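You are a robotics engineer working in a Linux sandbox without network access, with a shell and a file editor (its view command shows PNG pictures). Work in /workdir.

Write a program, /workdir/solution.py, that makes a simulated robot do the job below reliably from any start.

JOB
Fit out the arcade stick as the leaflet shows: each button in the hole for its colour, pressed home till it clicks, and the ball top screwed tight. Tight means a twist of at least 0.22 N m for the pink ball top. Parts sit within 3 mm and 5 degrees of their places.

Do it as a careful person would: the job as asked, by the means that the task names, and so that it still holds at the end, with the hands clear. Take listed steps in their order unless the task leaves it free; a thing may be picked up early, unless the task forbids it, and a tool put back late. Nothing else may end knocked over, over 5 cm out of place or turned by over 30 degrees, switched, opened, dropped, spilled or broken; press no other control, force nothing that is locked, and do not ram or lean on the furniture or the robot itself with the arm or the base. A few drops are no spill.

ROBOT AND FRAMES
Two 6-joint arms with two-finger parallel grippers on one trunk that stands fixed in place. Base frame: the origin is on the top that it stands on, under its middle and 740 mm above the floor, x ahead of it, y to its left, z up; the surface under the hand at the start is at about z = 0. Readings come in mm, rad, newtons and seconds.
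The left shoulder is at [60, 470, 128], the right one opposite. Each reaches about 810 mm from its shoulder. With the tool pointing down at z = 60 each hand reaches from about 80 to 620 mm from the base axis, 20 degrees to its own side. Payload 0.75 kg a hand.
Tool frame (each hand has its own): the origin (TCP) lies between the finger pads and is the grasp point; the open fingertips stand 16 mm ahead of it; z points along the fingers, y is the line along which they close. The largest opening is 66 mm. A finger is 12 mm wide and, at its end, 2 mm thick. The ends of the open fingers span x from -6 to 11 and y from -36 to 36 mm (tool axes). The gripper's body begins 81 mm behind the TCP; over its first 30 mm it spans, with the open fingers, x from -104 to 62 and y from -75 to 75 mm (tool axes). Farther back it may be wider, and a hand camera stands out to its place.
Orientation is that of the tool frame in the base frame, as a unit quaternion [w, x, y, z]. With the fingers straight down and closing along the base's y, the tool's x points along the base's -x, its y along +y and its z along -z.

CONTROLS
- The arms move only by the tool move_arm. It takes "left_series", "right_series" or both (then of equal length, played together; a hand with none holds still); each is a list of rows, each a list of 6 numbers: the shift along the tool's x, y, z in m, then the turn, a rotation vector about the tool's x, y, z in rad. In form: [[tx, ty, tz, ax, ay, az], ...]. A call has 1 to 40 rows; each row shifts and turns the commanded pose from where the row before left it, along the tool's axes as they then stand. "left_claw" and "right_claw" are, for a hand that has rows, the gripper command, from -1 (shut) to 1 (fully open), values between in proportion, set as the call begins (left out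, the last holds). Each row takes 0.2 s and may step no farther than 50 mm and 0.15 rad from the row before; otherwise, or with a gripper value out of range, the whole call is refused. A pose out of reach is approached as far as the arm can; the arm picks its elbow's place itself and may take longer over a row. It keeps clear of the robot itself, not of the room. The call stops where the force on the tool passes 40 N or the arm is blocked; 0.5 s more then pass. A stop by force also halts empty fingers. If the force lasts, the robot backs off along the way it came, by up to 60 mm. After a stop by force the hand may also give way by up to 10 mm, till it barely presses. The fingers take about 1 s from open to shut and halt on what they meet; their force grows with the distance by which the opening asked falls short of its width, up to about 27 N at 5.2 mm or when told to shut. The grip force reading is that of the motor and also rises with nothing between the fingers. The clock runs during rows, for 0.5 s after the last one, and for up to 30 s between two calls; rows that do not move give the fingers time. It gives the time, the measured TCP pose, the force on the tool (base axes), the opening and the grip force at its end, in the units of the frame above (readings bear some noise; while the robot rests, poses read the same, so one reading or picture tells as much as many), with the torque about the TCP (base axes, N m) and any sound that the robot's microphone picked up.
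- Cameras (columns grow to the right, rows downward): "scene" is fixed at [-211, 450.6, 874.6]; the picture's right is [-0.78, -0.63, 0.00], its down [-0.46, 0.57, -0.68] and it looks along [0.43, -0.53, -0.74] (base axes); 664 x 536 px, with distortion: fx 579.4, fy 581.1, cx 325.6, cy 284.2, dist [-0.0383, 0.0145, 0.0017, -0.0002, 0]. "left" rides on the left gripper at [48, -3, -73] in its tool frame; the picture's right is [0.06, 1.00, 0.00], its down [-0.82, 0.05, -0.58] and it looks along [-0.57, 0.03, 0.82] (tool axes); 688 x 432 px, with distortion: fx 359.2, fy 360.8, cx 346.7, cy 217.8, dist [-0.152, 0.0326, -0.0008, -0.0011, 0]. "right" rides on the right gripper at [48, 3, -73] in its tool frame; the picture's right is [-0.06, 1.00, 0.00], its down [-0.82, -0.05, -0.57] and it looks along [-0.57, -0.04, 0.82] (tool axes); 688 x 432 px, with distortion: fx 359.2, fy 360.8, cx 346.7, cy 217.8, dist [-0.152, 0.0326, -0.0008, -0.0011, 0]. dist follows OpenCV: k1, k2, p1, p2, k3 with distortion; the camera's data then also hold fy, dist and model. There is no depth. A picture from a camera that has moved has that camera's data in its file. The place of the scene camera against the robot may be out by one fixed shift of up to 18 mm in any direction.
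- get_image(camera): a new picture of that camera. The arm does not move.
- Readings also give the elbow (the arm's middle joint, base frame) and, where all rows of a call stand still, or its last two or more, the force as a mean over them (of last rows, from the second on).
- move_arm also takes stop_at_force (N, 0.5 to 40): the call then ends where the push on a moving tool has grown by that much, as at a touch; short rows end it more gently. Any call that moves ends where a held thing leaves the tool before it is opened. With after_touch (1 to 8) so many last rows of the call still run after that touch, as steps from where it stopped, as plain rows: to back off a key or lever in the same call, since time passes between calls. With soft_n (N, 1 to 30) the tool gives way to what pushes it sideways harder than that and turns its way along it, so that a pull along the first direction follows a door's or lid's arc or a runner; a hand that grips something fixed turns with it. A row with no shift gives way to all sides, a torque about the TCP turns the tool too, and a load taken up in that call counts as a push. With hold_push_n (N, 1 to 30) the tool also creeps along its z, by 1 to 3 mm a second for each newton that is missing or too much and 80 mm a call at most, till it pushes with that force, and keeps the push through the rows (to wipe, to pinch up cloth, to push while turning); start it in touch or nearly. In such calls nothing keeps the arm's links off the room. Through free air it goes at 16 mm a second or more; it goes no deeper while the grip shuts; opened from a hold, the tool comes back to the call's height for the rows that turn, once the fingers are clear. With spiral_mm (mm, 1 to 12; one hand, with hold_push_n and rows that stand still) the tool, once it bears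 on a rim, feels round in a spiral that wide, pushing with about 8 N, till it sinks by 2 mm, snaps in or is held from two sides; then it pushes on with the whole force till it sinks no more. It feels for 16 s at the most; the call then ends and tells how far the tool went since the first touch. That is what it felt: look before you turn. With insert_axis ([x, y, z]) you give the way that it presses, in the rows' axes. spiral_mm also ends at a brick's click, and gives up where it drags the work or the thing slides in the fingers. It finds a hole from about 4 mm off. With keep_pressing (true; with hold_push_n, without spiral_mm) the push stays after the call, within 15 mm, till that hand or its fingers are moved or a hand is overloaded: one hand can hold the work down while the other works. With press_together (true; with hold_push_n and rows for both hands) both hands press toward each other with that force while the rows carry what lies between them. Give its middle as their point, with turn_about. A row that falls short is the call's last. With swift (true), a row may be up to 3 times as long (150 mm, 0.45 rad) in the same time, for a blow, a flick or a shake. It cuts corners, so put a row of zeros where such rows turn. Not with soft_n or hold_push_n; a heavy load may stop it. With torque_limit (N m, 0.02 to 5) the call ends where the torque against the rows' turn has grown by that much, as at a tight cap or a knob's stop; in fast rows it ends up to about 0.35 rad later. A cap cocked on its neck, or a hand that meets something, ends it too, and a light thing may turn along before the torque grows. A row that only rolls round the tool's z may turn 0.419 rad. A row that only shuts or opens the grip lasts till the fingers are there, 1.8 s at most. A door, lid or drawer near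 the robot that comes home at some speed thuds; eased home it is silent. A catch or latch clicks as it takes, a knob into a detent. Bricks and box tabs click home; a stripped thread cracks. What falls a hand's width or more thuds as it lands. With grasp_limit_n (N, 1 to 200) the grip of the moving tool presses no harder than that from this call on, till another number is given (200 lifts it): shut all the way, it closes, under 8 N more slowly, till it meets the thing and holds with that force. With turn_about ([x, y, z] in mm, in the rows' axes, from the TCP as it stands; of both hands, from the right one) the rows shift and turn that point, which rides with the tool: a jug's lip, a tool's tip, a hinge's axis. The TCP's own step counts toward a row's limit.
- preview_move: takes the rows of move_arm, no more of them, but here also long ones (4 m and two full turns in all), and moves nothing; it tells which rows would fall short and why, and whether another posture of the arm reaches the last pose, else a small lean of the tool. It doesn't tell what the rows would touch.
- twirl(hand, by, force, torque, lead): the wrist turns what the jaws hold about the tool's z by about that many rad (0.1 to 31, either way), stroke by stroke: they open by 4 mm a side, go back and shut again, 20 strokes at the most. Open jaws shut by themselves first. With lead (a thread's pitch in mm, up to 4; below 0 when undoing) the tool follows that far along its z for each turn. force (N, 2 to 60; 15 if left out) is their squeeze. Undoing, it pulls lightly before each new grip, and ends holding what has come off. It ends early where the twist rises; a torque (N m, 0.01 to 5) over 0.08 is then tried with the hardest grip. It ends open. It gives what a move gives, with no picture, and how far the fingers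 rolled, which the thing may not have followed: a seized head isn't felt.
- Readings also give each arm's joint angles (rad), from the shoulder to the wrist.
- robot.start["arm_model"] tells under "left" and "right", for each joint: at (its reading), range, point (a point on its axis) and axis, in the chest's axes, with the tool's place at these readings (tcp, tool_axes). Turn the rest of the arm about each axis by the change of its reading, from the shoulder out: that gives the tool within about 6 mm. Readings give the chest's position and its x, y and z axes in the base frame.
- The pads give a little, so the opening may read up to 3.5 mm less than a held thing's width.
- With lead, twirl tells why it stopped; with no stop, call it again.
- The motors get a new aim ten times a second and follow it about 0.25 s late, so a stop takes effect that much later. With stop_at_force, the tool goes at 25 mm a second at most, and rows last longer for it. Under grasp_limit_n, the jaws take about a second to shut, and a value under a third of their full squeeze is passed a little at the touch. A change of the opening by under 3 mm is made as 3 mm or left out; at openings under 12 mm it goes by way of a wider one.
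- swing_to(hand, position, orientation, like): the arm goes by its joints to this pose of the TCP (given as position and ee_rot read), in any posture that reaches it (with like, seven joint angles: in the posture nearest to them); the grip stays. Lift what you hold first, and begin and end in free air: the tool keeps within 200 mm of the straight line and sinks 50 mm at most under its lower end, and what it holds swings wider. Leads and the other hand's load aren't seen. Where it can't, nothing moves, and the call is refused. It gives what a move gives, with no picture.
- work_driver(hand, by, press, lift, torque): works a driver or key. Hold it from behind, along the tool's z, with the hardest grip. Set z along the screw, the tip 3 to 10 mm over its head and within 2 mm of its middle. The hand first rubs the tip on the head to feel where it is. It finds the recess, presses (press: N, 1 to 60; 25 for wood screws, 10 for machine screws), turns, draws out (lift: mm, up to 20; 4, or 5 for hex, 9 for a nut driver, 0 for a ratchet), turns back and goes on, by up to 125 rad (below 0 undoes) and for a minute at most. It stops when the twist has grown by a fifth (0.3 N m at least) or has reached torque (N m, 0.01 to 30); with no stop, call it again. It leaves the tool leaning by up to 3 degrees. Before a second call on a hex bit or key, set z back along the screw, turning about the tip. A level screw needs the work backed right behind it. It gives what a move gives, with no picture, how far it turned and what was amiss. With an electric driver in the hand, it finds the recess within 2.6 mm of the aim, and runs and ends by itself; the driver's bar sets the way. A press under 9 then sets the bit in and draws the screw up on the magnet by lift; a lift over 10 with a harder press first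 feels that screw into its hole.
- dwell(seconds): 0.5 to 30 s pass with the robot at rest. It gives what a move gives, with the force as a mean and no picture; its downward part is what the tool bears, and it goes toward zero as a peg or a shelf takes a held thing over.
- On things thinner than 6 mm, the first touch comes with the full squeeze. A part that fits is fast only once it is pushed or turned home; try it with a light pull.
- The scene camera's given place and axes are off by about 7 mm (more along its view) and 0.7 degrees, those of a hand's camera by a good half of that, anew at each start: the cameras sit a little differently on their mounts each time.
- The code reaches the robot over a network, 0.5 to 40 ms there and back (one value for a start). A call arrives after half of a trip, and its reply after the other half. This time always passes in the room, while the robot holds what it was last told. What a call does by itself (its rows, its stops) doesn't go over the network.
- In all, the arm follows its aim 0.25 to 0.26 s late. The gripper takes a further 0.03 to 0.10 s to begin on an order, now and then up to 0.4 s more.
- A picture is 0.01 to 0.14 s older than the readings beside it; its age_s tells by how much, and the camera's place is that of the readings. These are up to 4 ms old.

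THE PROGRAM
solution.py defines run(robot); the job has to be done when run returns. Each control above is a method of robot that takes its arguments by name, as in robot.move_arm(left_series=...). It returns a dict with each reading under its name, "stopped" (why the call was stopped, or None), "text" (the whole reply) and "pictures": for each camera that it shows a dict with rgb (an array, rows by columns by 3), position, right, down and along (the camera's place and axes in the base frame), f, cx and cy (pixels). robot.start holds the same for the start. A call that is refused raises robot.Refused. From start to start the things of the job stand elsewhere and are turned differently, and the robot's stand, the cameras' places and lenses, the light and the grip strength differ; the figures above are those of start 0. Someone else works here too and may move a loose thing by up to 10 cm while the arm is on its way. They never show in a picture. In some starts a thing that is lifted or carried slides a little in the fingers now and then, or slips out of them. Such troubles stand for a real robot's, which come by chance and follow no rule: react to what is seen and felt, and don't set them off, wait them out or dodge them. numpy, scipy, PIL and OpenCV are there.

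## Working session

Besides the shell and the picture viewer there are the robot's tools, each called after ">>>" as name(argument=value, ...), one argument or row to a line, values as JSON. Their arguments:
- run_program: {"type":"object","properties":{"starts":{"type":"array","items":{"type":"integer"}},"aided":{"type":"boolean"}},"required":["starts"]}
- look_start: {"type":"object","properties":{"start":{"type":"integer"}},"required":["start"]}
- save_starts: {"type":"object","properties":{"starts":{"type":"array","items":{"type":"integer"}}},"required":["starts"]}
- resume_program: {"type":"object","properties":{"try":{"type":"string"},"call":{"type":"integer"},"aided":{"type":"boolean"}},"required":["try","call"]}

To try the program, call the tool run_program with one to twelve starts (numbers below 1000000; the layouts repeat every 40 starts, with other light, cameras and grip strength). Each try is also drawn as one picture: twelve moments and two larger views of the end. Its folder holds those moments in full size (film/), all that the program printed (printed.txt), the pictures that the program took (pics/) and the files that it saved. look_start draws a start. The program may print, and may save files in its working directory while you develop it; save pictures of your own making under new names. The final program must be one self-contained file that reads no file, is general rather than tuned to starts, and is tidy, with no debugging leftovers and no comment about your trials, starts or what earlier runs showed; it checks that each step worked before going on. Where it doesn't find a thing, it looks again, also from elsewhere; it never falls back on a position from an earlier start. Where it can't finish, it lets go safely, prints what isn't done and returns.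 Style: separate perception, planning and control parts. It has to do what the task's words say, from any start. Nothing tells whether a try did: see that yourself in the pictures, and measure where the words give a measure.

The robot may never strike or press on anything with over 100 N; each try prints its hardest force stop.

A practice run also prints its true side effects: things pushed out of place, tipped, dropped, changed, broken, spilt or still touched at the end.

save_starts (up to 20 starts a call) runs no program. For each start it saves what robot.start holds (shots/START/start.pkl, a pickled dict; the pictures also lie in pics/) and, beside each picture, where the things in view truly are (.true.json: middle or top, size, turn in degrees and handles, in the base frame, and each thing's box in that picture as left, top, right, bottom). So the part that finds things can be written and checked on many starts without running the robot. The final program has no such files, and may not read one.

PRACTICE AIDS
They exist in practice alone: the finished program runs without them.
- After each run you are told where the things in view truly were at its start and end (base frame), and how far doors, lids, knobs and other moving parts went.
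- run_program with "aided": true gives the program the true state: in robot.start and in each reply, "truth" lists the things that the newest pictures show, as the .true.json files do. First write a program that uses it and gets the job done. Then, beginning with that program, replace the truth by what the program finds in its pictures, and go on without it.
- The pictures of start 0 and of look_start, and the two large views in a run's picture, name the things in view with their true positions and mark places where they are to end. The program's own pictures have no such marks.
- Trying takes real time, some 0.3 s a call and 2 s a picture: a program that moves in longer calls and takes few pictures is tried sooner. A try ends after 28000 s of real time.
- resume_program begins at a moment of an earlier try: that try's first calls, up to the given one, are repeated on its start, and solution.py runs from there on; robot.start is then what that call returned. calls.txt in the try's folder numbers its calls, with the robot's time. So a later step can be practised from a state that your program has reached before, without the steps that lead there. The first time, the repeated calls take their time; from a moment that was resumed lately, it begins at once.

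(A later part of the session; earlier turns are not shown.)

```bash
cd /workdir/dev/src; cat d_parts.py e_case.py f_bench.py
```

```text
# ---- the parts ----------------------------------------------------------------------


def contour(shape, eye, count=56):
    """The outline and marks of a shape as seen from eye, in the shape's frame.

    Returns points, their tangents, and which of them lie on marks.
    """
    profile, ring = shape.profile, circle(count)
    face = unit(np.diff(profile, axis=0) @ [[0, -1], [1, 0]])
    lift = face[:, 1] * (eye[2] - profile[:-1, 1]) - face[:, 0] * profile[:-1, 0]
    facing = np.outer(face[:, 0], ring @ eye) + lift[:, None] > 0
    rows = []
    for k in range(1, len(profile) - 1):
        if face[k - 1, 0] * face[k, 1] > face[k - 1, 1] * face[k, 0]:
            rows += [(profile[k, 0] * a + profile[k, 1] * UP, [a[1], -a[0], 0], False)
                     for a in ring[facing[k - 1] != facing[k]]]
    for k in np.flatnonzero(np.abs(lift) < face[:, 0] * norm(eye[:2])):
        spread, side = np.arccos(-lift[k] / (face[k, 0] * norm(eye[:2]))), profile[k + 1] - profile[k]
        stations = int(norm(side) / 2.5)
        for a in (bearing(np.arctan2(eye[1], eye[0]) + way * spread) for way in (-1, 1)):
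            for radius, height in profile[k] + (np.arange(stations)[:, None] + 0.5) / max(stations, 1) * side:
                rows.append((radius * a + height * UP, unit(side[0] * a + side[1] * UP), False))
    for radius, height in shape.marks:
        rows += [(radius * a + height * UP, [a[1], -a[0], 0], True) for a in ring[::2]]
    points, tangents, marked = (np.array(column) for column in zip(*rows))
    reach = np.arange(1.0, 45.0)
    ray = points[:, None] + unit(eye - points)[:, None] * reach[:, None]
    width = np.interp(ray[..., 2], profile[:, 1] + 1e-6 * np.arange(len(profile)), profile[:, 0], 0, 0)
    clear = (np.hypot(ray[..., 0], ray[..., 1]) > width - 0.25).all(axis=1) & (points[:, 2] < shape.dome)
    return points[clear], tangents[clear], marked[clear]


def part_edges(picture, shape, hidden, to_camera, reach, above=-1.0, count=56):
    """The shape's edges in the picture, of its points that lie higher than above."""
    points, tangents, marked = contour(shape, inverse(to_camera)[:3, 3], count)
    pixels, normals, inside = outline_in(picture, to_camera, points, tangents)
    inside &= ~picture.lookup(hidden, pixels) & (points[:, 2] > above)
    offsets, lines = scan_lines(pixels, normals, reach)
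    values = np.array([sample(picture.smooth[..., k], lines) for k in range(3)])
    steps = np.array([step_of(v) for v in values]) / np.sqrt(values.mean(axis=(0, 2)) + 4)[:, None]
    shade = steps.mean(axis=0)
    change = np.sqrt(shade ** 2 + 3 * ((steps - shade) ** 2).mean(axis=0))
    response = np.where(marked[:, None], shade, change)
    offset, height = peak_of(response * (1 - 0.35 * (offsets / reach) ** 2), offsets)
    ok = inside & (height > 0.45)
    return Edges(points[ok], (pixels + offset[:, None] * normals)[ok], normals[ok], int(inside.sum()))


def silhouette(picture, shape, to_camera, above=0.0):
    """The pixels that a shape may cover, from the height above upwards."""
    rings = [circle(20) * (radius + 1.5) + max(height, above) * UP for radius, height in shape.profile]
    seen = carry(to_camera, np.vstack(rings))
    mask = picture.blank()
    if unit(seen)[:, 2].max() > 0.55:
        cv2.fillConvexPoly(mask, cv2.convexHull(picture.project(seen).round().astype(np.int32)), 1)
    return mask > 0


def fit_part(picture, shape, hidden, guess, spread, reaches, above=-1.0):
    """Fit a part, guessed in the camera's frame, that may shift and tilt about its rim by the five spreads.

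    Returns its pose and the share of its outline that agrees with the picture.
    """
    pivot = pose(None, shape.rim * UP)

    def place(x):
        return guess @ pivot @ small_pose(np.r_[x, 0]) @ inverse(pivot)

    x, _, agreeing, sought = fit_to_edges(picture, place, lambda T, r: part_edges(picture, shape, hidden, T, r, above),
                                          np.zeros(5), np.diag(spread) ** 2, reaches)
    return place(x), agreeing / max(sought, 36)


def has_colour(kind, rgb):
    hue, saturation, brightness = cv2.cvtColor(np.float32(rgb).reshape(1, -1, 3) / 255, cv2.COLOR_RGB2HSV)[0].T
    return (((hue - kind.hue[0]) % 360 <= kind.hue[1] - kind.hue[0])
            & (saturation >= kind.saturation[0]) & (saturation <= kind.saturation[1])
            & (brightness >= kind.brightness[0]) & (brightness <= kind.brightness[1]))


def colour_shares(picture, kind, to_camera, middles, radius):
    """The share of a small circle round each of these points that has the kind's colour."""
    pixels = picture.project(carry(to_camera, middles[:, None] + radius * circle(8)))
    return has_colour(kind, picture.lookup(picture.smooth, pixels)).reshape(-1, 8).mean(axis=1)


def rim_scores(picture, shape, hidden, to_camera, middles):
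    """How well a circle of the shape's size round each of these points follows the picture's edges."""
    seen, ring = carry(to_camera, middles), circle(24) * shape.radius
    if shape is BALL:
        across = unit(np.cross(seen, [0, 1, 0]))
        offsets = ring[:, :1] * across[:, None] + ring[:, 1:2] * np.cross(unit(seen), across)[:, None]
    else:
        offsets = ring @ to_camera[:3, :3].T
    pixels = picture.project(seen[:, None] + offsets)
    tangent = unit(np.roll(pixels, 1, axis=1) - np.roll(pixels, -1, axis=1)) @ [1, 1j]
    shown = picture.shows(pixels) & ~picture.lookup(hidden, pixels)
    agreement = -(picture.lookup(picture.edge_field, pixels) * np.conj(tangent) ** 2).real
    return (agreement * shown).sum(axis=1) / np.maximum(shown.sum(axis=1), 18)


@dataclass(eq=False)
class Part:
    """A loose part, with its pose in the base frame."""
    kind: Kind
    pose: np.ndarray
    quality: float = 0.0

    @property
    def foot(self):
        return self.pose[:3, 3]

    @property
    def middle(self):
        return carry(self.pose, self.kind.shape.height / 2 * UP)

    def overlaps(self, other):
        return norm((self.middle - other.middle)[:2]) < 0.7 * (self.kind.shape.radius + other.kind.shape.radius)

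    def __repr__(self): return "%s %s q%.2f" % (self.kind.name, self.foot.round(1), self.quality) #DEV


def find_standing(picture, camera, hidden, kind, feet):
    """The parts of a kind that stand upright at about one of these places."""
    shape, to_camera, found = kind.shape, inverse(camera), []
    middles = feet + shape.rim * UP
    seen = carry(to_camera, middles)
    pixels = picture.project(seen)
    middles = middles[picture.shows(pixels) & (unit(seen)[:, 2] > 0.6) & ~picture.lookup(hidden, pixels)]
    if len(middles):
        middles = middles[colour_shares(picture, kind, to_camera, middles, 0.55 * shape.radius) > 0.5]
    scores = rim_scores(picture, shape, hidden, to_camera, middles) if len(middles) else np.zeros(0)
    for _ in range(5):
        if not (scores > 0.35).any():
            break
        middle, score = middles[scores.argmax()], scores.max()
        scores = np.where(np.linalg.norm((middles - middle)[:, :2], axis=1) < 1.5 * shape.radius, 0, scores)
        guess = to_camera @ pose(None, middle - shape.rim * UP)
        fitted, quality = fit_part(picture, shape, hidden, guess, (3, 3, 1.5, 0.01, 0.01), (4, 3, 2, 2))
        part = Part(kind, camera @ fitted, quality)
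        core = colour_shares(picture, kind, to_camera, carry(part.pose, [shape.rim * UP]), 0.18 * shape.radius)[0]
        TRIED.append((kind.name, part.foot, score, quality, core)) #DEV
        if quality > 0.72 and (core < 0.5) == (shape is WASHER):
            found.append(part)
    return found


TRIED = [] #DEV
# ---- the case -----------------------------------------------------------------------


def panel_likeness(picture):
    """1 where a pixel has the panel's dark blue, 0 where it has not."""
    red, green, blue = cv2.split(cv2.GaussianBlur(picture.smooth, (0, 0), 0.8) + 6)
    blueish, reddish = np.log(blue / green), np.abs(np.log(red / green))
    return (np.clip((blueish - 0.1) / 0.12, 0, 1) * np.clip((0.9 - blueish) / 0.15, 0, 1)
            * np.clip((0.3 - reddish) / 0.1, 0, 1)).astype(np.float32)


def search_case(picture, camera, centre, radius, hidden=None, cell=3.0):
    """Match the panel's pattern to the picture as seen from above. Returns score and (x, y, yaw)."""
    border = int(190 / cell)
    steps = np.arange(-border - int(radius / cell), border + int(radius / cell) + 1) * cell
    x, y = np.meshgrid(centre[0] + steps, centre[1] + steps)
    seen = carry(inverse(camera), np.stack([x, y, np.full(x.shape, PANEL_HEIGHT)], axis=-1))
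    pixels = picture.project(seen)
    known = picture.shows(pixels) & (unit(seen)[..., 2] > 0.55)
    if hidden is not None:
        known &= ~picture.lookup(hidden, pixels)
    top = ((sample(panel_likeness(picture), pixels) - 0.5) * known).astype(np.float32)
    gx, gy = np.meshgrid(*[np.arange(-border, border + 1) * cell] * 2)
    best = (-1.0, None)
    for yaw in np.radians(np.arange(0, 360, 3)):
        u, v = gx * np.cos(yaw) + gy * np.sin(yaw), gy * np.cos(yaw) - gx * np.sin(yaw)
        beyond = np.maximum(np.abs(u) - PANEL_HALF[0], np.abs(v) - PANEL_HALF[1])
        pattern = np.select([beyond < 0, beyond < 18], [1, -1], 0).astype(np.float32)
        for hx, hy, hole_radius in HOLES:
            pattern[np.hypot(u - hx, v - hy) < hole_radius] = -3
        scores = cv2.matchTemplate(top, pattern, cv2.TM_CCORR) * 2 / np.abs(pattern).sum()
        _, score, _, (i, j) = cv2.minMaxLoc(scores)
        if score > best[0]:
            best = (score, np.array([x[0, i + border], y[j + border, 0], wrap(yaw)]))
    return best


def case_marks(open_holes):
    """Points and tangents of the open holes' rims and of the white lines, and which are lines."""
    rims = [HOLE_PLACES[k] + HOLES[k, 2] * circle(32) for k in open_holes]
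    along = np.linspace(-112, 112, 32)
    lines = [SHAFT + RING_RADIUS * circle(64)] + [np.c_[along, np.full(32, y), np.zeros(32)] for y in STRIPES]
    tangents = [np.cross(circle(32), UP)] * len(rims) + [np.cross(circle(64), UP), np.tile([1.0, 0, 0], (96, 1))]
    points = np.vstack(rims + lines)
    return points, np.vstack(tangents), np.arange(len(points)) >= 32 * len(rims)


def case_edges(picture, seated, hidden, to_camera, reach):
    """The edges of the panel's holes and lines, and of the buttons that are seated in it."""
    points, tangents, is_line = case_marks([k for k in range(len(HOLES)) if k not in seated])
    pixels, normals, inside = outline_in(picture, to_camera, points, tangents)
    inside &= ~picture.lookup(hidden, pixels)
    offsets, lines = scan_lines(pixels, normals, reach)
    response = np.where(is_line[:, None], 0.5 * ridge_of(sample(picture.grey, lines)),
                        step_of(sample(picture.blueness, lines)))
    offset, height = peak_of(response, offsets)
    found = pixels + offset[:, None] * normals
    ok = inside & (height > 4) & picture.shows(found) & ~picture.lookup(hidden, found)
    edges = [Edges(points[ok], found[ok], normals[ok], int(inside.sum()))]
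    for hole, kind in seated.items():
        foot = HOLE_PLACES[hole] - BUTTON_DEPTH * UP
        edges.append(part_edges(picture, kind.shape, hidden, to_camera @ pose(None, foot), reach, BUTTON_DEPTH, 28))
        edges[-1].points += foot
    return Edges.joined(edges)


# ---- calibration --------------------------------------------------------------------


class Calibration:
    """A Kalman filter for the place of the case and for the errors in each arm's readings.

    Per arm it holds joint offsets, the camera's error on its mount, sag that grows with reach,
    and some play that is forgotten as the hand moves on.
    """

    CASE = slice(0, 3)
    CASE_SPREAD = np.array([25.0, 25.0, 0.1])
    PLAY_SPREAD = np.array([0.35, 0.35, 0.35, 0.0015, 0.0015, 0.001])
    ARM_SPREAD = np.r_[0.02, 0.015, 0.015, 0.05, 0.035, 0.06, [4.0] * 3, [0.005] * 3, 0.006, 0.006, PLAY_SPREAD]

    def __init__(self, chains):
        self.chains = chains
        size = len(self.ARM_SPREAD)
        self.block = {hand: 3 + size * k + np.arange(size) for k, hand in enumerate(HANDS)}
        self.x = np.zeros(3 + 2 * size)
        self.covariance = np.diag(np.r_[self.CASE_SPREAD, self.ARM_SPREAD, self.ARM_SPREAD] ** 2)

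    def _arm(self, hand, x):
        return (self.x if x is None else x)[self.block[hand]]

    def case(self, x=None):
        cx, cy, yaw = (self.x if x is None else x)[self.CASE]
        return pose(rot([0, 0, yaw]), [cx, cy, PANEL_HEIGHT])

    def mount(self, hand, x=None):
        error = self._arm(hand, x)[6:12]
        return pose(rot(error[3:]) @ MOUNT[hand][:3, :3], MOUNT[hand][:3, 3] + error[:3])

    def joint_error(self, hand, q, x=None):
        arm, chain = self._arm(hand, x), self.chains[hand]
        reach = norm((chain.wrist(chain.forward(q)) - chain.shoulder)[:2])
        return arm[:6] + np.r_[0, arm[12:14], 0, 0, 0] * (reach - 450) / 200

    def tool(self, hand, q, x=None):
        """The true pose of the tool when the motors read q."""
        T = self.chains[hand].forward(q + self.joint_error(hand, q, x))
        return T @ small_pose(self._arm(hand, x)[14:])

    def camera(self, hand, q, x=None):
        return self.tool(hand, q, x) @ self.mount(hand, x)

    def motors_for(self, hand, target, seed):
        """The motor readings at which the tool truly has the target pose."""
        wanted = target @ inverse(small_pose(self._arm(hand, None)[14:]))
        q = self.chains[hand].solve(wanted, seed + self.joint_error(hand, seed))
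        return q - self.joint_error(hand, q - self.joint_error(hand, seed))

    def moved(self, hand, distance):
        keep = np.exp(-distance / 120.0)
        play = self.block[hand][14:]
        self.x[play] *= keep
        self.covariance[play, :] *= keep
        self.covariance[:, play] *= keep
        self.covariance[play, play] += (1 - keep ** 2) * self.PLAY_SPREAD ** 2

    def put_case(self, place):
        """Forget where the case was and start again from a rough place."""
        self.x[self.CASE] = place
        self.covariance[self.CASE, :] = self.covariance[:, self.CASE] = 0
        self.covariance[self.CASE, self.CASE] = np.diag(self.CASE_SPREAD ** 2)

    def loosen_case(self, shift):
        """Allow for the case having slid by about so much."""
        self.covariance[self.CASE, self.CASE] += np.diag([shift, shift, shift / 100]) ** 2

    def _fit(self, picture, place, find_edges, start, reaches, least, share):
        x, covariance, agreeing, sought = fit_to_edges(picture, place, find_edges, start, self.covariance, reaches)
        self.last = (agreeing, sought) #DEV
        if agreeing < max(least, share * sought):
            return False
        self.x, self.covariance = x, (covariance + covariance.T) / 2
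        return True

    def see_fingers(self, hand, picture, gap, first=False):
        """Learn the camera's place on the tool from the outline of the open fingers."""
        start = self.x.copy()
        if first:
            start[self.block[hand][6:9]] = rough_mount_shift(picture, hand, gap)
        return self._fit(picture, lambda x: inverse(self.mount(hand, x)),
                         lambda T, reach: finger_edges(picture, gap, T, reach), start, (6, 4, 3, 2), 40, 0.55)

    def see_case(self, hand, q, picture, seated, hidden, reaches=(6, 4, 2, 2)):
        """Learn from the holes and white lines of the panel. False if they are not where expected."""
        return self._fit(picture, lambda x: inverse(self.camera(hand, q, x)) @ self.case(x),
                         lambda T, reach: case_edges(picture, seated, hidden, T, reach),
                         self.x, reaches, 30, 0.6)

    def find_case(self, hand, q, picture, seated, hidden):
        """Search the picture for the case, wherever it stands, and learn from it."""
        camera = self.camera(hand, q)
        aim = camera[:3, 3] + camera[:3, 2] * (camera[2, 3] - PANEL_HEIGHT) * 0.8
        score, place = search_case(picture, camera, aim, 200, hidden, 2.5)
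        self.score = score #DEV
        if score < 0.2:
            return False
        before = self.x.copy(), self.covariance.copy()
        self.put_case(place)
        if self.see_case(hand, q, picture, seated, hidden, (12, 10, 8, 5, 3, 2, 2)):
            return True
        self.x, self.covariance = before
        return False



# ---- the bench ----------------------------------------------------------------------

# Parts are looked for in this part of the table: x from, x to, y to either side. The leaflet stands behind it.
WORK_AREA = (60.0, 465.0, 640.0)


@dataclass
class View:
    """A picture from a hand's camera, with that arm's motor angles and opening."""
    hand: str
    q: np.ndarray
    gap: float
    picture: Picture


class Bench:
    """What is known about the case and the parts."""

    def __init__(self, chains):
        self.calibration = Calibration(chains)
        self.seated = {}  # the kind of button in each filled hole
        self.stack = []  # the kinds on the shaft
        self.loose = []
        self.held = dict.fromkeys(HANDS)  # a part with its pose in the tool frame

    @property
    def case(self):
        return self.calibration.case()

    def on_panel(self, points, margin=0.0):
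        return (np.abs(carry(inverse(self.case), points)[..., :2]) < PANEL_HALF + margin).all(axis=-1)

    def fixtures(self):
        """The shapes and poses of the shaft and of what is on it."""
        heights = [(BARE_SHAFT, 0.0)] + [(kind.shape, SLEEVE.height * (kind is BALL_TOP)) for kind in self.stack]
        return [(shape, self.case @ pose(None, SHAFT + height * UP)) for shape, height in heights]

    def buttons(self):
        """The shapes and poses of the seated buttons."""
        return [(kind.shape, self.case @ pose(None, HOLE_PLACES[hole] - BUTTON_DEPTH * UP))
                for hole, kind in self.seated.items()]

    def _to_camera(self, view):
        return inverse(self.calibration.camera(view.hand, view.q))

    def _finger_mask(self, view):
        return finger_mask(view.picture, view.gap, inverse(self.calibration.mount(view.hand)), 4)

    def _mask(self, view, things):
        """The pixels that the fingers, what they hold and these shapes and poses may cover."""
        mask, to_camera, held = self._finger_mask(view), self._to_camera(view), self.held[view.hand]
        if held:
            mask |= silhouette(view.picture, held.kind.shape, inverse(self.calibration.mount(view.hand)) @ held.pose)
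        for shape, T in things:
            mask |= silhouette(view.picture, shape, to_camera @ T, max(0.0, PANEL_HEIGHT - T[2, 3]))
        return mask

    def _panel_cover(self, view):
        riding = [(part.kind.shape, part.pose) for part in self.loose if part.middle[2] > PANEL_HEIGHT - 5]
        return self._mask(view, self.fixtures() + riding)

    def see_case(self, view):
        """Refine the case's place. False if it is not about where it was."""
        hidden = self._panel_cover(view)
        for slide, reaches in ((0.2, (7, 4, 2, 2)), (3.0, (16, 11, 7, 4, 2, 2))):
            self.calibration.loosen_case(slide)
            if self.calibration.see_case(view.hand, view.q, view.picture, self.seated, hidden, reaches):
                return True
        return False

    def find_case(self, view):
        """Search a picture from high up for the case. What lies on the case has moved with it."""
        before, riding = self.case, [part for part in self.loose if part.middle[2] > PANEL_HEIGHT - 5]
        if not self.calibration.find_case(view.hand, view.q, view.picture, self.seated, self._mask(view, [])):
            return False
        for part in riding:
            part.pose = self.case @ inverse(before) @ part.pose
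        return True

    def see_held(self, view):
        """Measure how the part sits in the fingers, by what is above the panel. False if it does not show there."""
        held, mount = self.held[view.hand], self.calibration.mount(view.hand)
        shape, hidden, best = held.kind.shape, self._finger_mask(view), (None, 0.0)
        spread = (2.0, 2.0, 2.0) + (0.08 if shape is not BALL else 0.001,) * 2
        above = PANEL_HEIGHT + 1 - carry(self.calibration.tool(view.hand, view.q), held.foot)[2]
        for slide in [(0, 0, 0)] + [(x, 0, z) for x in (0, -5, 5) for z in (0, 5, -5)][1:]:
            guess = inverse(mount) @ shifted(held.pose, slide)
            best = max(best, fit_part(view.picture, shape, hidden, guess, spread, (9, 6, 4, 3, 2, 2), above),
                       key=lambda fit: fit[1])
            if best[1] > 0.75:
                break
        held.quality = best[1]
        if held.quality > 0.5:
            held.pose = mount @ best[0]
        return held.quality > 0.5

    def see_parts(self, view, kinds=KINDS, radius=260.0):
        """Find the parts that stand within a radius of the tool, and keep them in mind."""
        camera, picture = inverse(self._to_camera(view)), view.picture
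        cell = max(1.2, camera[2, 3] / 130)
        steps = np.arange(-radius, radius, cell)
        feet = np.stack(np.meshgrid(steps, steps, [0.0]), axis=-1).reshape(-1, 3)
        feet[:, :2] += self.calibration.tool(view.hand, view.q)[:2, 3]
        feet = feet[(feet[:, 0] > WORK_AREA[0]) & (feet[:, 0] < WORK_AREA[1]) & (np.abs(feet[:, 1]) < WORK_AREA[2])]
        on_panel = self.on_panel(feet)
        hidden = self._mask(view, self.fixtures() + self.buttons())
        found = []
        for kind in kinds:
            low = feet[~on_panel] + (PEG_HEIGHT if kind is DUST_WASHER else TRAY_HEIGHT) * UP
            rim = low + kind.shape.rim * UP
            entry = rim + (camera[:3, 3] - rim) * ((PANEL_HEIGHT - rim[:, 2:]) / (camera[2, 3] - rim[:, 2:]))
            places = np.vstack([low[~self.on_panel(entry)], feet[on_panel] + PANEL_HEIGHT * UP])
            found += find_standing(picture, camera, hidden, kind, places)
        kept = []
        for part in sorted(found, key=lambda part: -part.quality):
            if not any(part.overlaps(other) for other in kept):
                kept.append(part)
        self.loose = [part for part in self.loose if not any(part.overlaps(other) for other in kept)] + kept
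        return kept
```

```bash
cd /workdir/dev/src; cat g_plan.py h_arm.py
```

```text
# =====================================================================================
# Planning
# =====================================================================================

LEANS = np.radians([0, 10, 20, 30])
FINGERTIP = np.array([3.3, 0.0, 16.0])  # the middle of the shut fingers' end, in the tool frame
MAST = (0.0, 0.0, 45.0, 900.0)  # the robot's own: x, y, radius and height


def seat_of(hole):
    """Where a part's foot enters its hole or goes onto the shaft, in the case's frame."""
    return SHAFT + BARE_SHAFT.height * UP if hole is None else HOLE_PLACES[hole]


def opening_for(shape):
    return 2 * shape.radius + 16


def grasp_pose(shape, foot, axes):
    """The tool pose with these axes that grips a standing part."""
    height, x, z = shape.grip
    return pose(axes, foot + height * UP - axes @ [x, 0, z])


def placing_pose(held, foot, axes):
    """The tool pose, with about these axes, that holds a part upright with its foot at a point."""
    axes = turn_onto(axes @ held.pose[:3, 2], UP) @ axes
    return pose(axes, foot - axes @ held.foot)


def hand_points(opening):
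    """Points on the outside of the fingers, the gripper's body and the camera, in the tool frame."""
    points = []
    for share in np.linspace(0, 1, 8):
        z, thickness = 16 - 60 * share, 2.5 + 25 * share
        for x in np.linspace(-1.5 - 22 * share, 8.1 + 12 * share, 3):
            points += [(x, side * (opening / 2 + y), z) for side in (1, -1) for y in (0, thickness)]
    points += [(x, y, -81) for x in np.linspace(-104, 62, 7) for y in np.linspace(-75, 75, 7)]
    points += [(x, y, z) for x, z in ((35, -78), (70, -58)) for y in (-22, 0, 22)]
    return np.array(points)


@dataclass
class Route:
    """A hand takes a part to its place, or else to a spot on the panel from which the other hand can."""
    part: Part
    hand: str
    lean: float
    spot: np.ndarray
    effort: float


class Planner:
    """Chooses hands, tool poses and paths from what is known about the bench."""

    def __init__(self, bench):
        self.bench, self.chains = bench, bench.calibration.chains

    # ---- room

    def _posts(self, spared):
        """The things in the way as upright cylinders: x, y, radius and top."""
        things = self.bench.fixtures() + self.bench.buttons()
        things += [(part.kind.shape, part.pose) for part in self.bench.loose if part is not spared]
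        return np.array([(*T[:2, 3], shape.radius, T[2, 3] + shape.height) for shape, T in things] + [MAST])

    def _room(self, points, spared=None, support=False):
        """How far the nearest of these points stays from the things; with support, the panel does not count."""
        posts = self._posts(spared)
        beside = np.linalg.norm(points[:, None, :2] - posts[:, :2], axis=2) - posts[:, 2]
        room = np.maximum(beside, points[:, None, 2] - posts[:, 3]).min()
        room = min(room, (WORK_AREA[1] + 0.6 * points[:, 2] - points[:, 0]).min())
        if support:
            return room
        local = carry(inverse(self.bench.case), points)
        return min(room, np.maximum((np.abs(local[:, :2]) - CASE_HALF).max(axis=1), local[:, 2]).min())

    def cruising_height(self, start, end):
        """The height above which nothing stands near the straight way between two points."""
        way = np.linspace(start, end, 40)
        posts = self._posts(None)[:-1]
        near = (np.linalg.norm(way[:, None, :2] - posts[:, :2], axis=2) - posts[:, 2]).min(axis=0) < 50
        return max([40.0, (PANEL_HEIGHT + 8) * self.bench.on_panel(way, 60).any(), *posts[near, 3]])

    # ---- reach

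    def reaches(self, hand, T):
        chain = self.chains[hand]
        if chain.stretch(T) > 0.97:
            return False
        q = self.bench.calibration.motors_for(hand, T, chain.posture(T))
        return (norm(self.bench.calibration.tool(hand, q)[:3, 3] - T[:3, 3]) < 1
                and (q > chain.limits[:, 0] + 0.1).all() and (q < chain.limits[:, 1] - 0.1).all())

    def within_reach(self, hand, T, stretch=0.975):
        """The pose, drawn towards the shoulder as far as need be."""
        chain = self.chains[hand]
        while chain.stretch(T) > stretch:
            T = shifted(T, -3 * bearing(chain.outward(T[:3, 3])))
        return T

    def lean_needed(self, hand, shape, foot):
        """The least lean of the tool at which a hand can work at a place, or inf."""
        chain = self.chains[hand]
        for lean in LEANS:
            if chain.stretch(grasp_pose(shape, foot + 25 * UP, pointing_down(chain.outward(foot), lean))) < 0.965:
                return lean
        return np.inf

    def tool_axes(self, hand, shape, foot, lean, opening, spared=None, shunned=()):
        """The tool's axes for gripping or placing a part, with room for the hand and few turns of the wrist."""
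        outward, points = self.chains[hand].outward(foot), hand_points(opening)
        choices = []
        for turn in np.radians(np.arange(-165, 166, 15)):
            T = grasp_pose(shape, foot, pointing_down(outward + turn, lean))
            room = self._room(carry(T, points), spared, foot[2] > PANEL_HEIGHT - 25)
            repeats = sum(abs(T[:3, 1] @ axes[:3, 1]) > 0.75 for axes in shunned)
            choices.append((abs(turn) + max(0.0, 10 - room) ** 2 / 25 + 4 * repeats, T))
        for _, T in sorted(choices, key=lambda choice: choice[0]):
            if self.reaches(hand, shifted(T, 15 * UP)):
                return T[:3, :3]
        return None

    # ---- routes

    def resting_spots(self, part):
        """The free places on the panel where a part can be set down, each with its room."""
        shape, spots = part.kind.shape, []
        posts = self._posts(part)
        for x in np.arange(-110.0, 111, 10):
            for y in np.arange(-75.0, 76, 10):
                foot = carry(self.bench.case, [x, y, 0])
                room = min((np.hypot(x - HOLES[:, 0], y - HOLES[:, 1]) - HOLES[:, 2]).min() - 2,
                           (PANEL_HALF - np.abs([x, y])).min() + 6,
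                           (np.linalg.norm(posts[:, :2] - foot[:2], axis=1) - posts[:, 2]).min() - 12) - shape.radius
                if room > 5:
                    spots.append((foot, room))
        return spots

    def route(self, parts, hole):
        """The best way to bring one of these parts nearer to its place, or None."""
        return min((route for part in parts for route in self._routes(part, hole)),
                   key=lambda route: route.effort, default=None)

    def _routes(self, part, hole):
        shape, goal = part.kind.shape, carry(self.bench.case, seat_of(hole))
        for taker, giver in (HANDS, HANDS[::-1]):
            at_goal = self.lean_needed(taker, shape, goal)
            most = 0.0 if shape is BALL else LEANS[-1]
            lean = max(at_goal, self.lean_needed(taker, shape, part.foot))
            if lean <= most:
                yield Route(part, taker, lean, None, self._effort(taker, lean, part.foot, goal))
            at_part = self.lean_needed(giver, shape, part.foot)
            for spot, room in self.resting_spots(part) if max(at_goal, at_part) < np.inf else ():
                giving = max(at_part, self.lean_needed(giver, shape, spot))
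                taking = max(at_goal, self.lean_needed(taker, shape, spot))
                if giving < np.inf and taking <= most:
                    effort = self._effort(giver, giving, part.foot, spot) + self._effort(taker, taking, spot, goal)
                    yield Route(part, giver, giving, spot, effort + 5 / room)

    def _effort(self, hand, lean, *places):
        farthest = max(norm((place - self.chains[hand].shoulder)[:2]) for place in places)
        return 1 + (lean / 0.36) ** 2 + farthest / 2000

    def viewpoints(self, near):
        """Hands and tool poses from which to search the table, those that show a point first."""
        views = []
        for hand, side in zip(HANDS, (1, -1)):
            for x in (170, 300, 400):
                for y in (70, 260, 400, 530):
                    T = pose(pointing_down(0, -0.15), [x, side * y, 210])
                    if self.reaches(hand, T):
                        views.append((hand, T))
        return sorted(views, key=lambda view: norm((view[1][:3, 3] - near)[:2]))


# =====================================================================================
# Control
# =====================================================================================

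COMPLIANCE = np.array([1.0, 1.0, 1.0, 4.0, 4.0, 4.0])  # of the joints, against one another


class Trouble(Exception):
    """A step did not work as planned."""


class Friction:
    """A Kalman filter for the lead that each joint's command needs: a bias, plus or minus a dead band.

    The robot does not tell its commanded pose, so the error in the tally that is kept of it is learned too.
    """

    TALLY, BIAS, SAG, BAND = slice(0, 6), slice(6, 12), slice(12, 14), slice(14, 20)
    SPREAD = np.r_[np.zeros(6), 0.002, 0.006, 0.005, 0.002, 0.004, 0.002, 0.004, 0.004, [0.3] * 6]

    def __init__(self, chain):
        self.chain = chain
        self.x = np.r_[np.zeros(14), 0.8, 0.95, 0.9, 0.6, 0.6, 0.7]
        self.covariance = np.diag(self.SPREAD ** 2)

    def _model(self, q, direction):
        """The usual bias of each joint, and how the lead follows from x."""
        reach = norm((self.chain.wrist(self.chain.forward(q)) - self.chain.shoulder)[:2])
        H = np.zeros((6, len(self.x)))
        H[:, self.BIAS] = np.eye(6)
        H[1:3, self.SAG] = np.eye(2) * (reach - 450) / 200
        H[:, self.BAND] = np.diag(direction * np.array([3.5, 0.046 * reach, 7.2, 3.0, 6.0, 4.5]) / 1000)
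        return np.array([0, -0.026 * reach - 2, -2.7, 0, 0, 0]) / 1000, H

    @staticmethod
    def _at(place):
        """Takes a shift and a turn about the base's origin to a shift and a turn about a place."""
        return np.block([[np.eye(3), np.cross(np.eye(3), place).T], [np.zeros((3, 3)), np.eye(3)]])

    def lead(self, q, direction):
        usual, H = self._model(q, direction)
        return usual + H @ self.x

    def doubt_tally(self, place, shift, turn):
        back = np.linalg.inv(self._at(place))
        self.covariance[self.TALLY, :] = self.covariance[:, self.TALLY] = 0
        self.covariance[self.TALLY, self.TALLY] = back @ np.diag([shift] * 3 + [turn] * 3) ** 2 @ back.T

    def learn(self, q, direction, lead, travel):
        """Take in the lead with which the joints that have a direction came to rest in free air.

        Returns the correction to the commanded pose, as a pose in the base frame.
        """
        self.covariance[self.BIAS, self.BIAS] += np.eye(6) * (0.0004 + 0.0015 * min(travel, 1.0)) ** 2
        surprise, H, used = lead - self.lead(q, direction), self._model(q, direction)[1], direction != 0
        H[:, self.TALLY] = -np.linalg.solve(self.chain.jacobian(q), self._at(self.chain.forward(q)[:3, 3]))
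        H = H[used]
        gain = self.covariance @ H.T @ np.linalg.inv(H @ self.covariance @ H.T + 0.0028 ** 2 * np.eye(len(H)))
        self.x += gain @ surprise[used]
        self.covariance -= gain @ H @ self.covariance
        self.x[self.BAND] = np.clip(self.x[self.BAND], 0.2, 2.0)
        correction, self.x[self.TALLY] = small_pose(self.x[self.TALLY]), 0
        return correction


class Arm:
    """Moves one arm to true poses, making up for the dead band that friction gives each joint."""

    def __init__(self, robot, hand, calibration):
        self.robot, self.hand, self.calibration = robot, hand, calibration
        self.chain = calibration.chains[hand]
        self.friction = Friction(self.chain)
        self.reply, self.clicks = robot.start, 0
        self.q = self._joints(robot.start)
        self.lose_track()

    # ---- readings

    def _joints(self, reply):
        w, x, y, z = reply[self.hand + "_ee_rot"]
        read = pose(Rotation.from_quat([x, y, z, w]).as_matrix(), reply[self.hand + "_position"])
        return self.chain.solve(read, np.array(reply[self.hand + "_joint angles"])[self.chain.used])

    def _arrive(self, q):
        self.calibration.moved(self.hand, 250 * norm(q - self.q))
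        self.q = q

    def take(self, reply):
        self.reply = reply
        self.clicks += len(re.findall(r"snap|click", " ".join(re.findall(r"heard:.*", reply["text"]))))
        self._arrive(self._joints(reply))
        return reply

    def lose_track(self):
        """After a call in which the robot moved the command by itself."""
        self.command = self.chain.forward(self.q)
        self.friction.doubt_tally(self.command[:3, 3], 6.0, 0.015)

    @property
    def tool(self):
        return self.calibration.tool(self.hand, self.q)

    @property
    def camera(self):
        return self.calibration.camera(self.hand, self.q)

    @property
    def gap(self):
        return self.reply[self.hand + "_finger_gap"]

    @property
    def force(self):
        return np.array(self.reply[self.hand + "_contact_force"])

    def view(self):
        picture = Picture(self.robot.get_image(camera=self.hand)["pictures"][self.hand])
        self._arrive(self.chain.solve(picture.read_pose @ inverse(MOUNT[self.hand]), self.q))
        return View(self.hand, self.q, self.gap, picture)

    # ---- motion

    def _path(self, start, target, step):
        """Motor angles along a straight line to the target pose, easing off towards its end."""
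        here = self.calibration.tool(self.hand, start)
        end = self.calibration.motors_for(self.hand, target, self.chain.posture(target))
        turn = max(norm(rotvec(here[:3, :3].T @ target[:3, :3])), np.abs(end - start).max() / 1.5)
        length = max(norm(target[:3, 3] - here[:3, 3]), turn * 320, 0.1)
        left = [0.0]
        while left[-1] < length:
            left.append(left[-1] + min(step, 1.5 + 0.8 * left[-1]))
        path = []
        for share in 1 - np.array(left[-2::-1]) / left[-1]:
            q = start + share * (end - start)
            place = here[:3, 3] + share * (target[:3, 3] - here[:3, 3])
            axes = self.calibration.tool(self.hand, q)[:3, :3]
            path.append(self.calibration.motors_for(self.hand, pose(axes, place), q))
        return path

    def _commands(self, path):
        """Joint commands that drag the joints along the path, the way each joint goes last, and from where."""
        commands, direction, last, turned_at = [], np.zeros(6), self.q.copy(), self.q.copy()
        resting = self.chain.solve(self.command, self.q) - self.q
        resting = np.clip(resting, self.friction.lead(self.q, -0.7), self.friction.lead(self.q, 0.7))
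        for q in path:
            moving = (np.abs(q - last) > 0.0015) | ((q - last) * direction > 0)
            turned_at = np.where(moving & (np.sign(q - last) != direction), last, turned_at)
            direction = np.where(moving, np.sign(q - last), direction)
            last = np.where(moving, q, last)
            commands.append(last + np.where(direction == 0, resting, self.friction.lead(q, direction)))
        return commands, direction, turned_at

    def _rows(self, goal):
        """Rows that take the command to a goal. They are rounded as the robot rounds them."""
        rows = []
        while True:
            step = six(inverse(self.command) @ goal)
            parts = max(1, np.ceil(norm(step[:3]) / 48), np.ceil(norm(step[3:]) / 0.145))
            row = np.round(step / parts / [1000, 1000, 1000, 1, 1, 1], 4)
            self.command = self.command @ small_pose(row * [1000, 1000, 1000, 1, 1, 1])
            rows.append(row.tolist())
            if parts == 1:
                return rows

    def _send(self, rows, opening=None):
        claw = {} if opening is None else {self.hand + "_claw": float(np.clip(2 * opening / FULL_OPENING - 1, -1, 1))}
        for first in range(0, len(rows), 40):
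            reply = self.take(self.robot.move_arm(**{self.hand + "_series": rows[first:first + 40]}, **claw))
            if reply["stopped"]:
                self.lose_track()
                raise Trouble("the %s arm was stopped: %s" % (self.hand, reply["stopped"]))

    def _play(self, commands, opening=None):
        allowed = np.clip(commands, *(self.chain.limits + [0.1, -0.1]).T)
        self._send([row for q in allowed for row in self._rows(self.chain.forward(q))], opening)

    def move(self, *targets, step=35.0, opening=None, free=True):
        """Straight moves from pose to pose, through free air or else into a touch."""
        path = [self.q]
        for target in targets:
            path += self._path(path[-1], target, step)
        commands, direction, turned_at = self._commands(path[1:])
        self._play(commands, opening)
        if norm(self.tool[:3, 3] - targets[-1][:3, 3]) > 30:
            self.lose_track()
            raise Trouble("the %s arm did not arrive" % self.hand)
        if free:
            self._learn(direction * ((self.q - turned_at) * direction > 0.002), commands[-1], norm(self.q - path[0]))

    def _learn(self, direction, command, travel):
        self.command = self.friction.learn(self.q, direction, command - self.q, travel) @ self.command

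    def approach(self, target):
        """Back off and come down slowly, each joint always from the same side: so the error repeats and is learned."""
        goal = self.calibration.motors_for(self.hand, target, self.q)
        descent = goal - self.calibration.motors_for(self.hand, shifted(target, 8 * UP), goal)
        sideways = self.chain.jacobian(goal)[:3]
        usual = np.array([1, 1, 1, -np.sign(sideways[:, 0] @ sideways[:, 3]), 1, 1])
        way = np.where(np.abs(descent) > 0.002, np.sign(descent), usual)
        run_up, lead = way * np.maximum(np.abs(descent), 0.012), self.friction.lead(goal, way)
        self._play([goal - run_up + self.friction.lead(goal, -way)] * 2
                   + list(np.linspace(goal - run_up, goal, 6)[1:] + lead))
        self._learn(way, goal + lead, 0.2)

    def shove(self, target, beyond):
        """Aim lower than a pose at which the tool bears on something, so that it presses there."""
        goal = self.calibration.motors_for(self.hand, target, self.q)
        down = (self.calibration.motors_for(self.hand, shifted(target, -UP), goal) - goal)
        lever = -self.chain.jacobian(goal)[2]
        give = lever * COMPLIANCE / (lever ** 2 @ COMPLIANCE)
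        end = goal + beyond * give + self.friction.lead(goal, np.sign(down) * (np.abs(down) > 3e-4))
        self._play(np.linspace(self.chain.solve(self.command, self.q), end, 5)[1:])

    def grip(self, opening):
        self._send([[0] * 6], opening)
```

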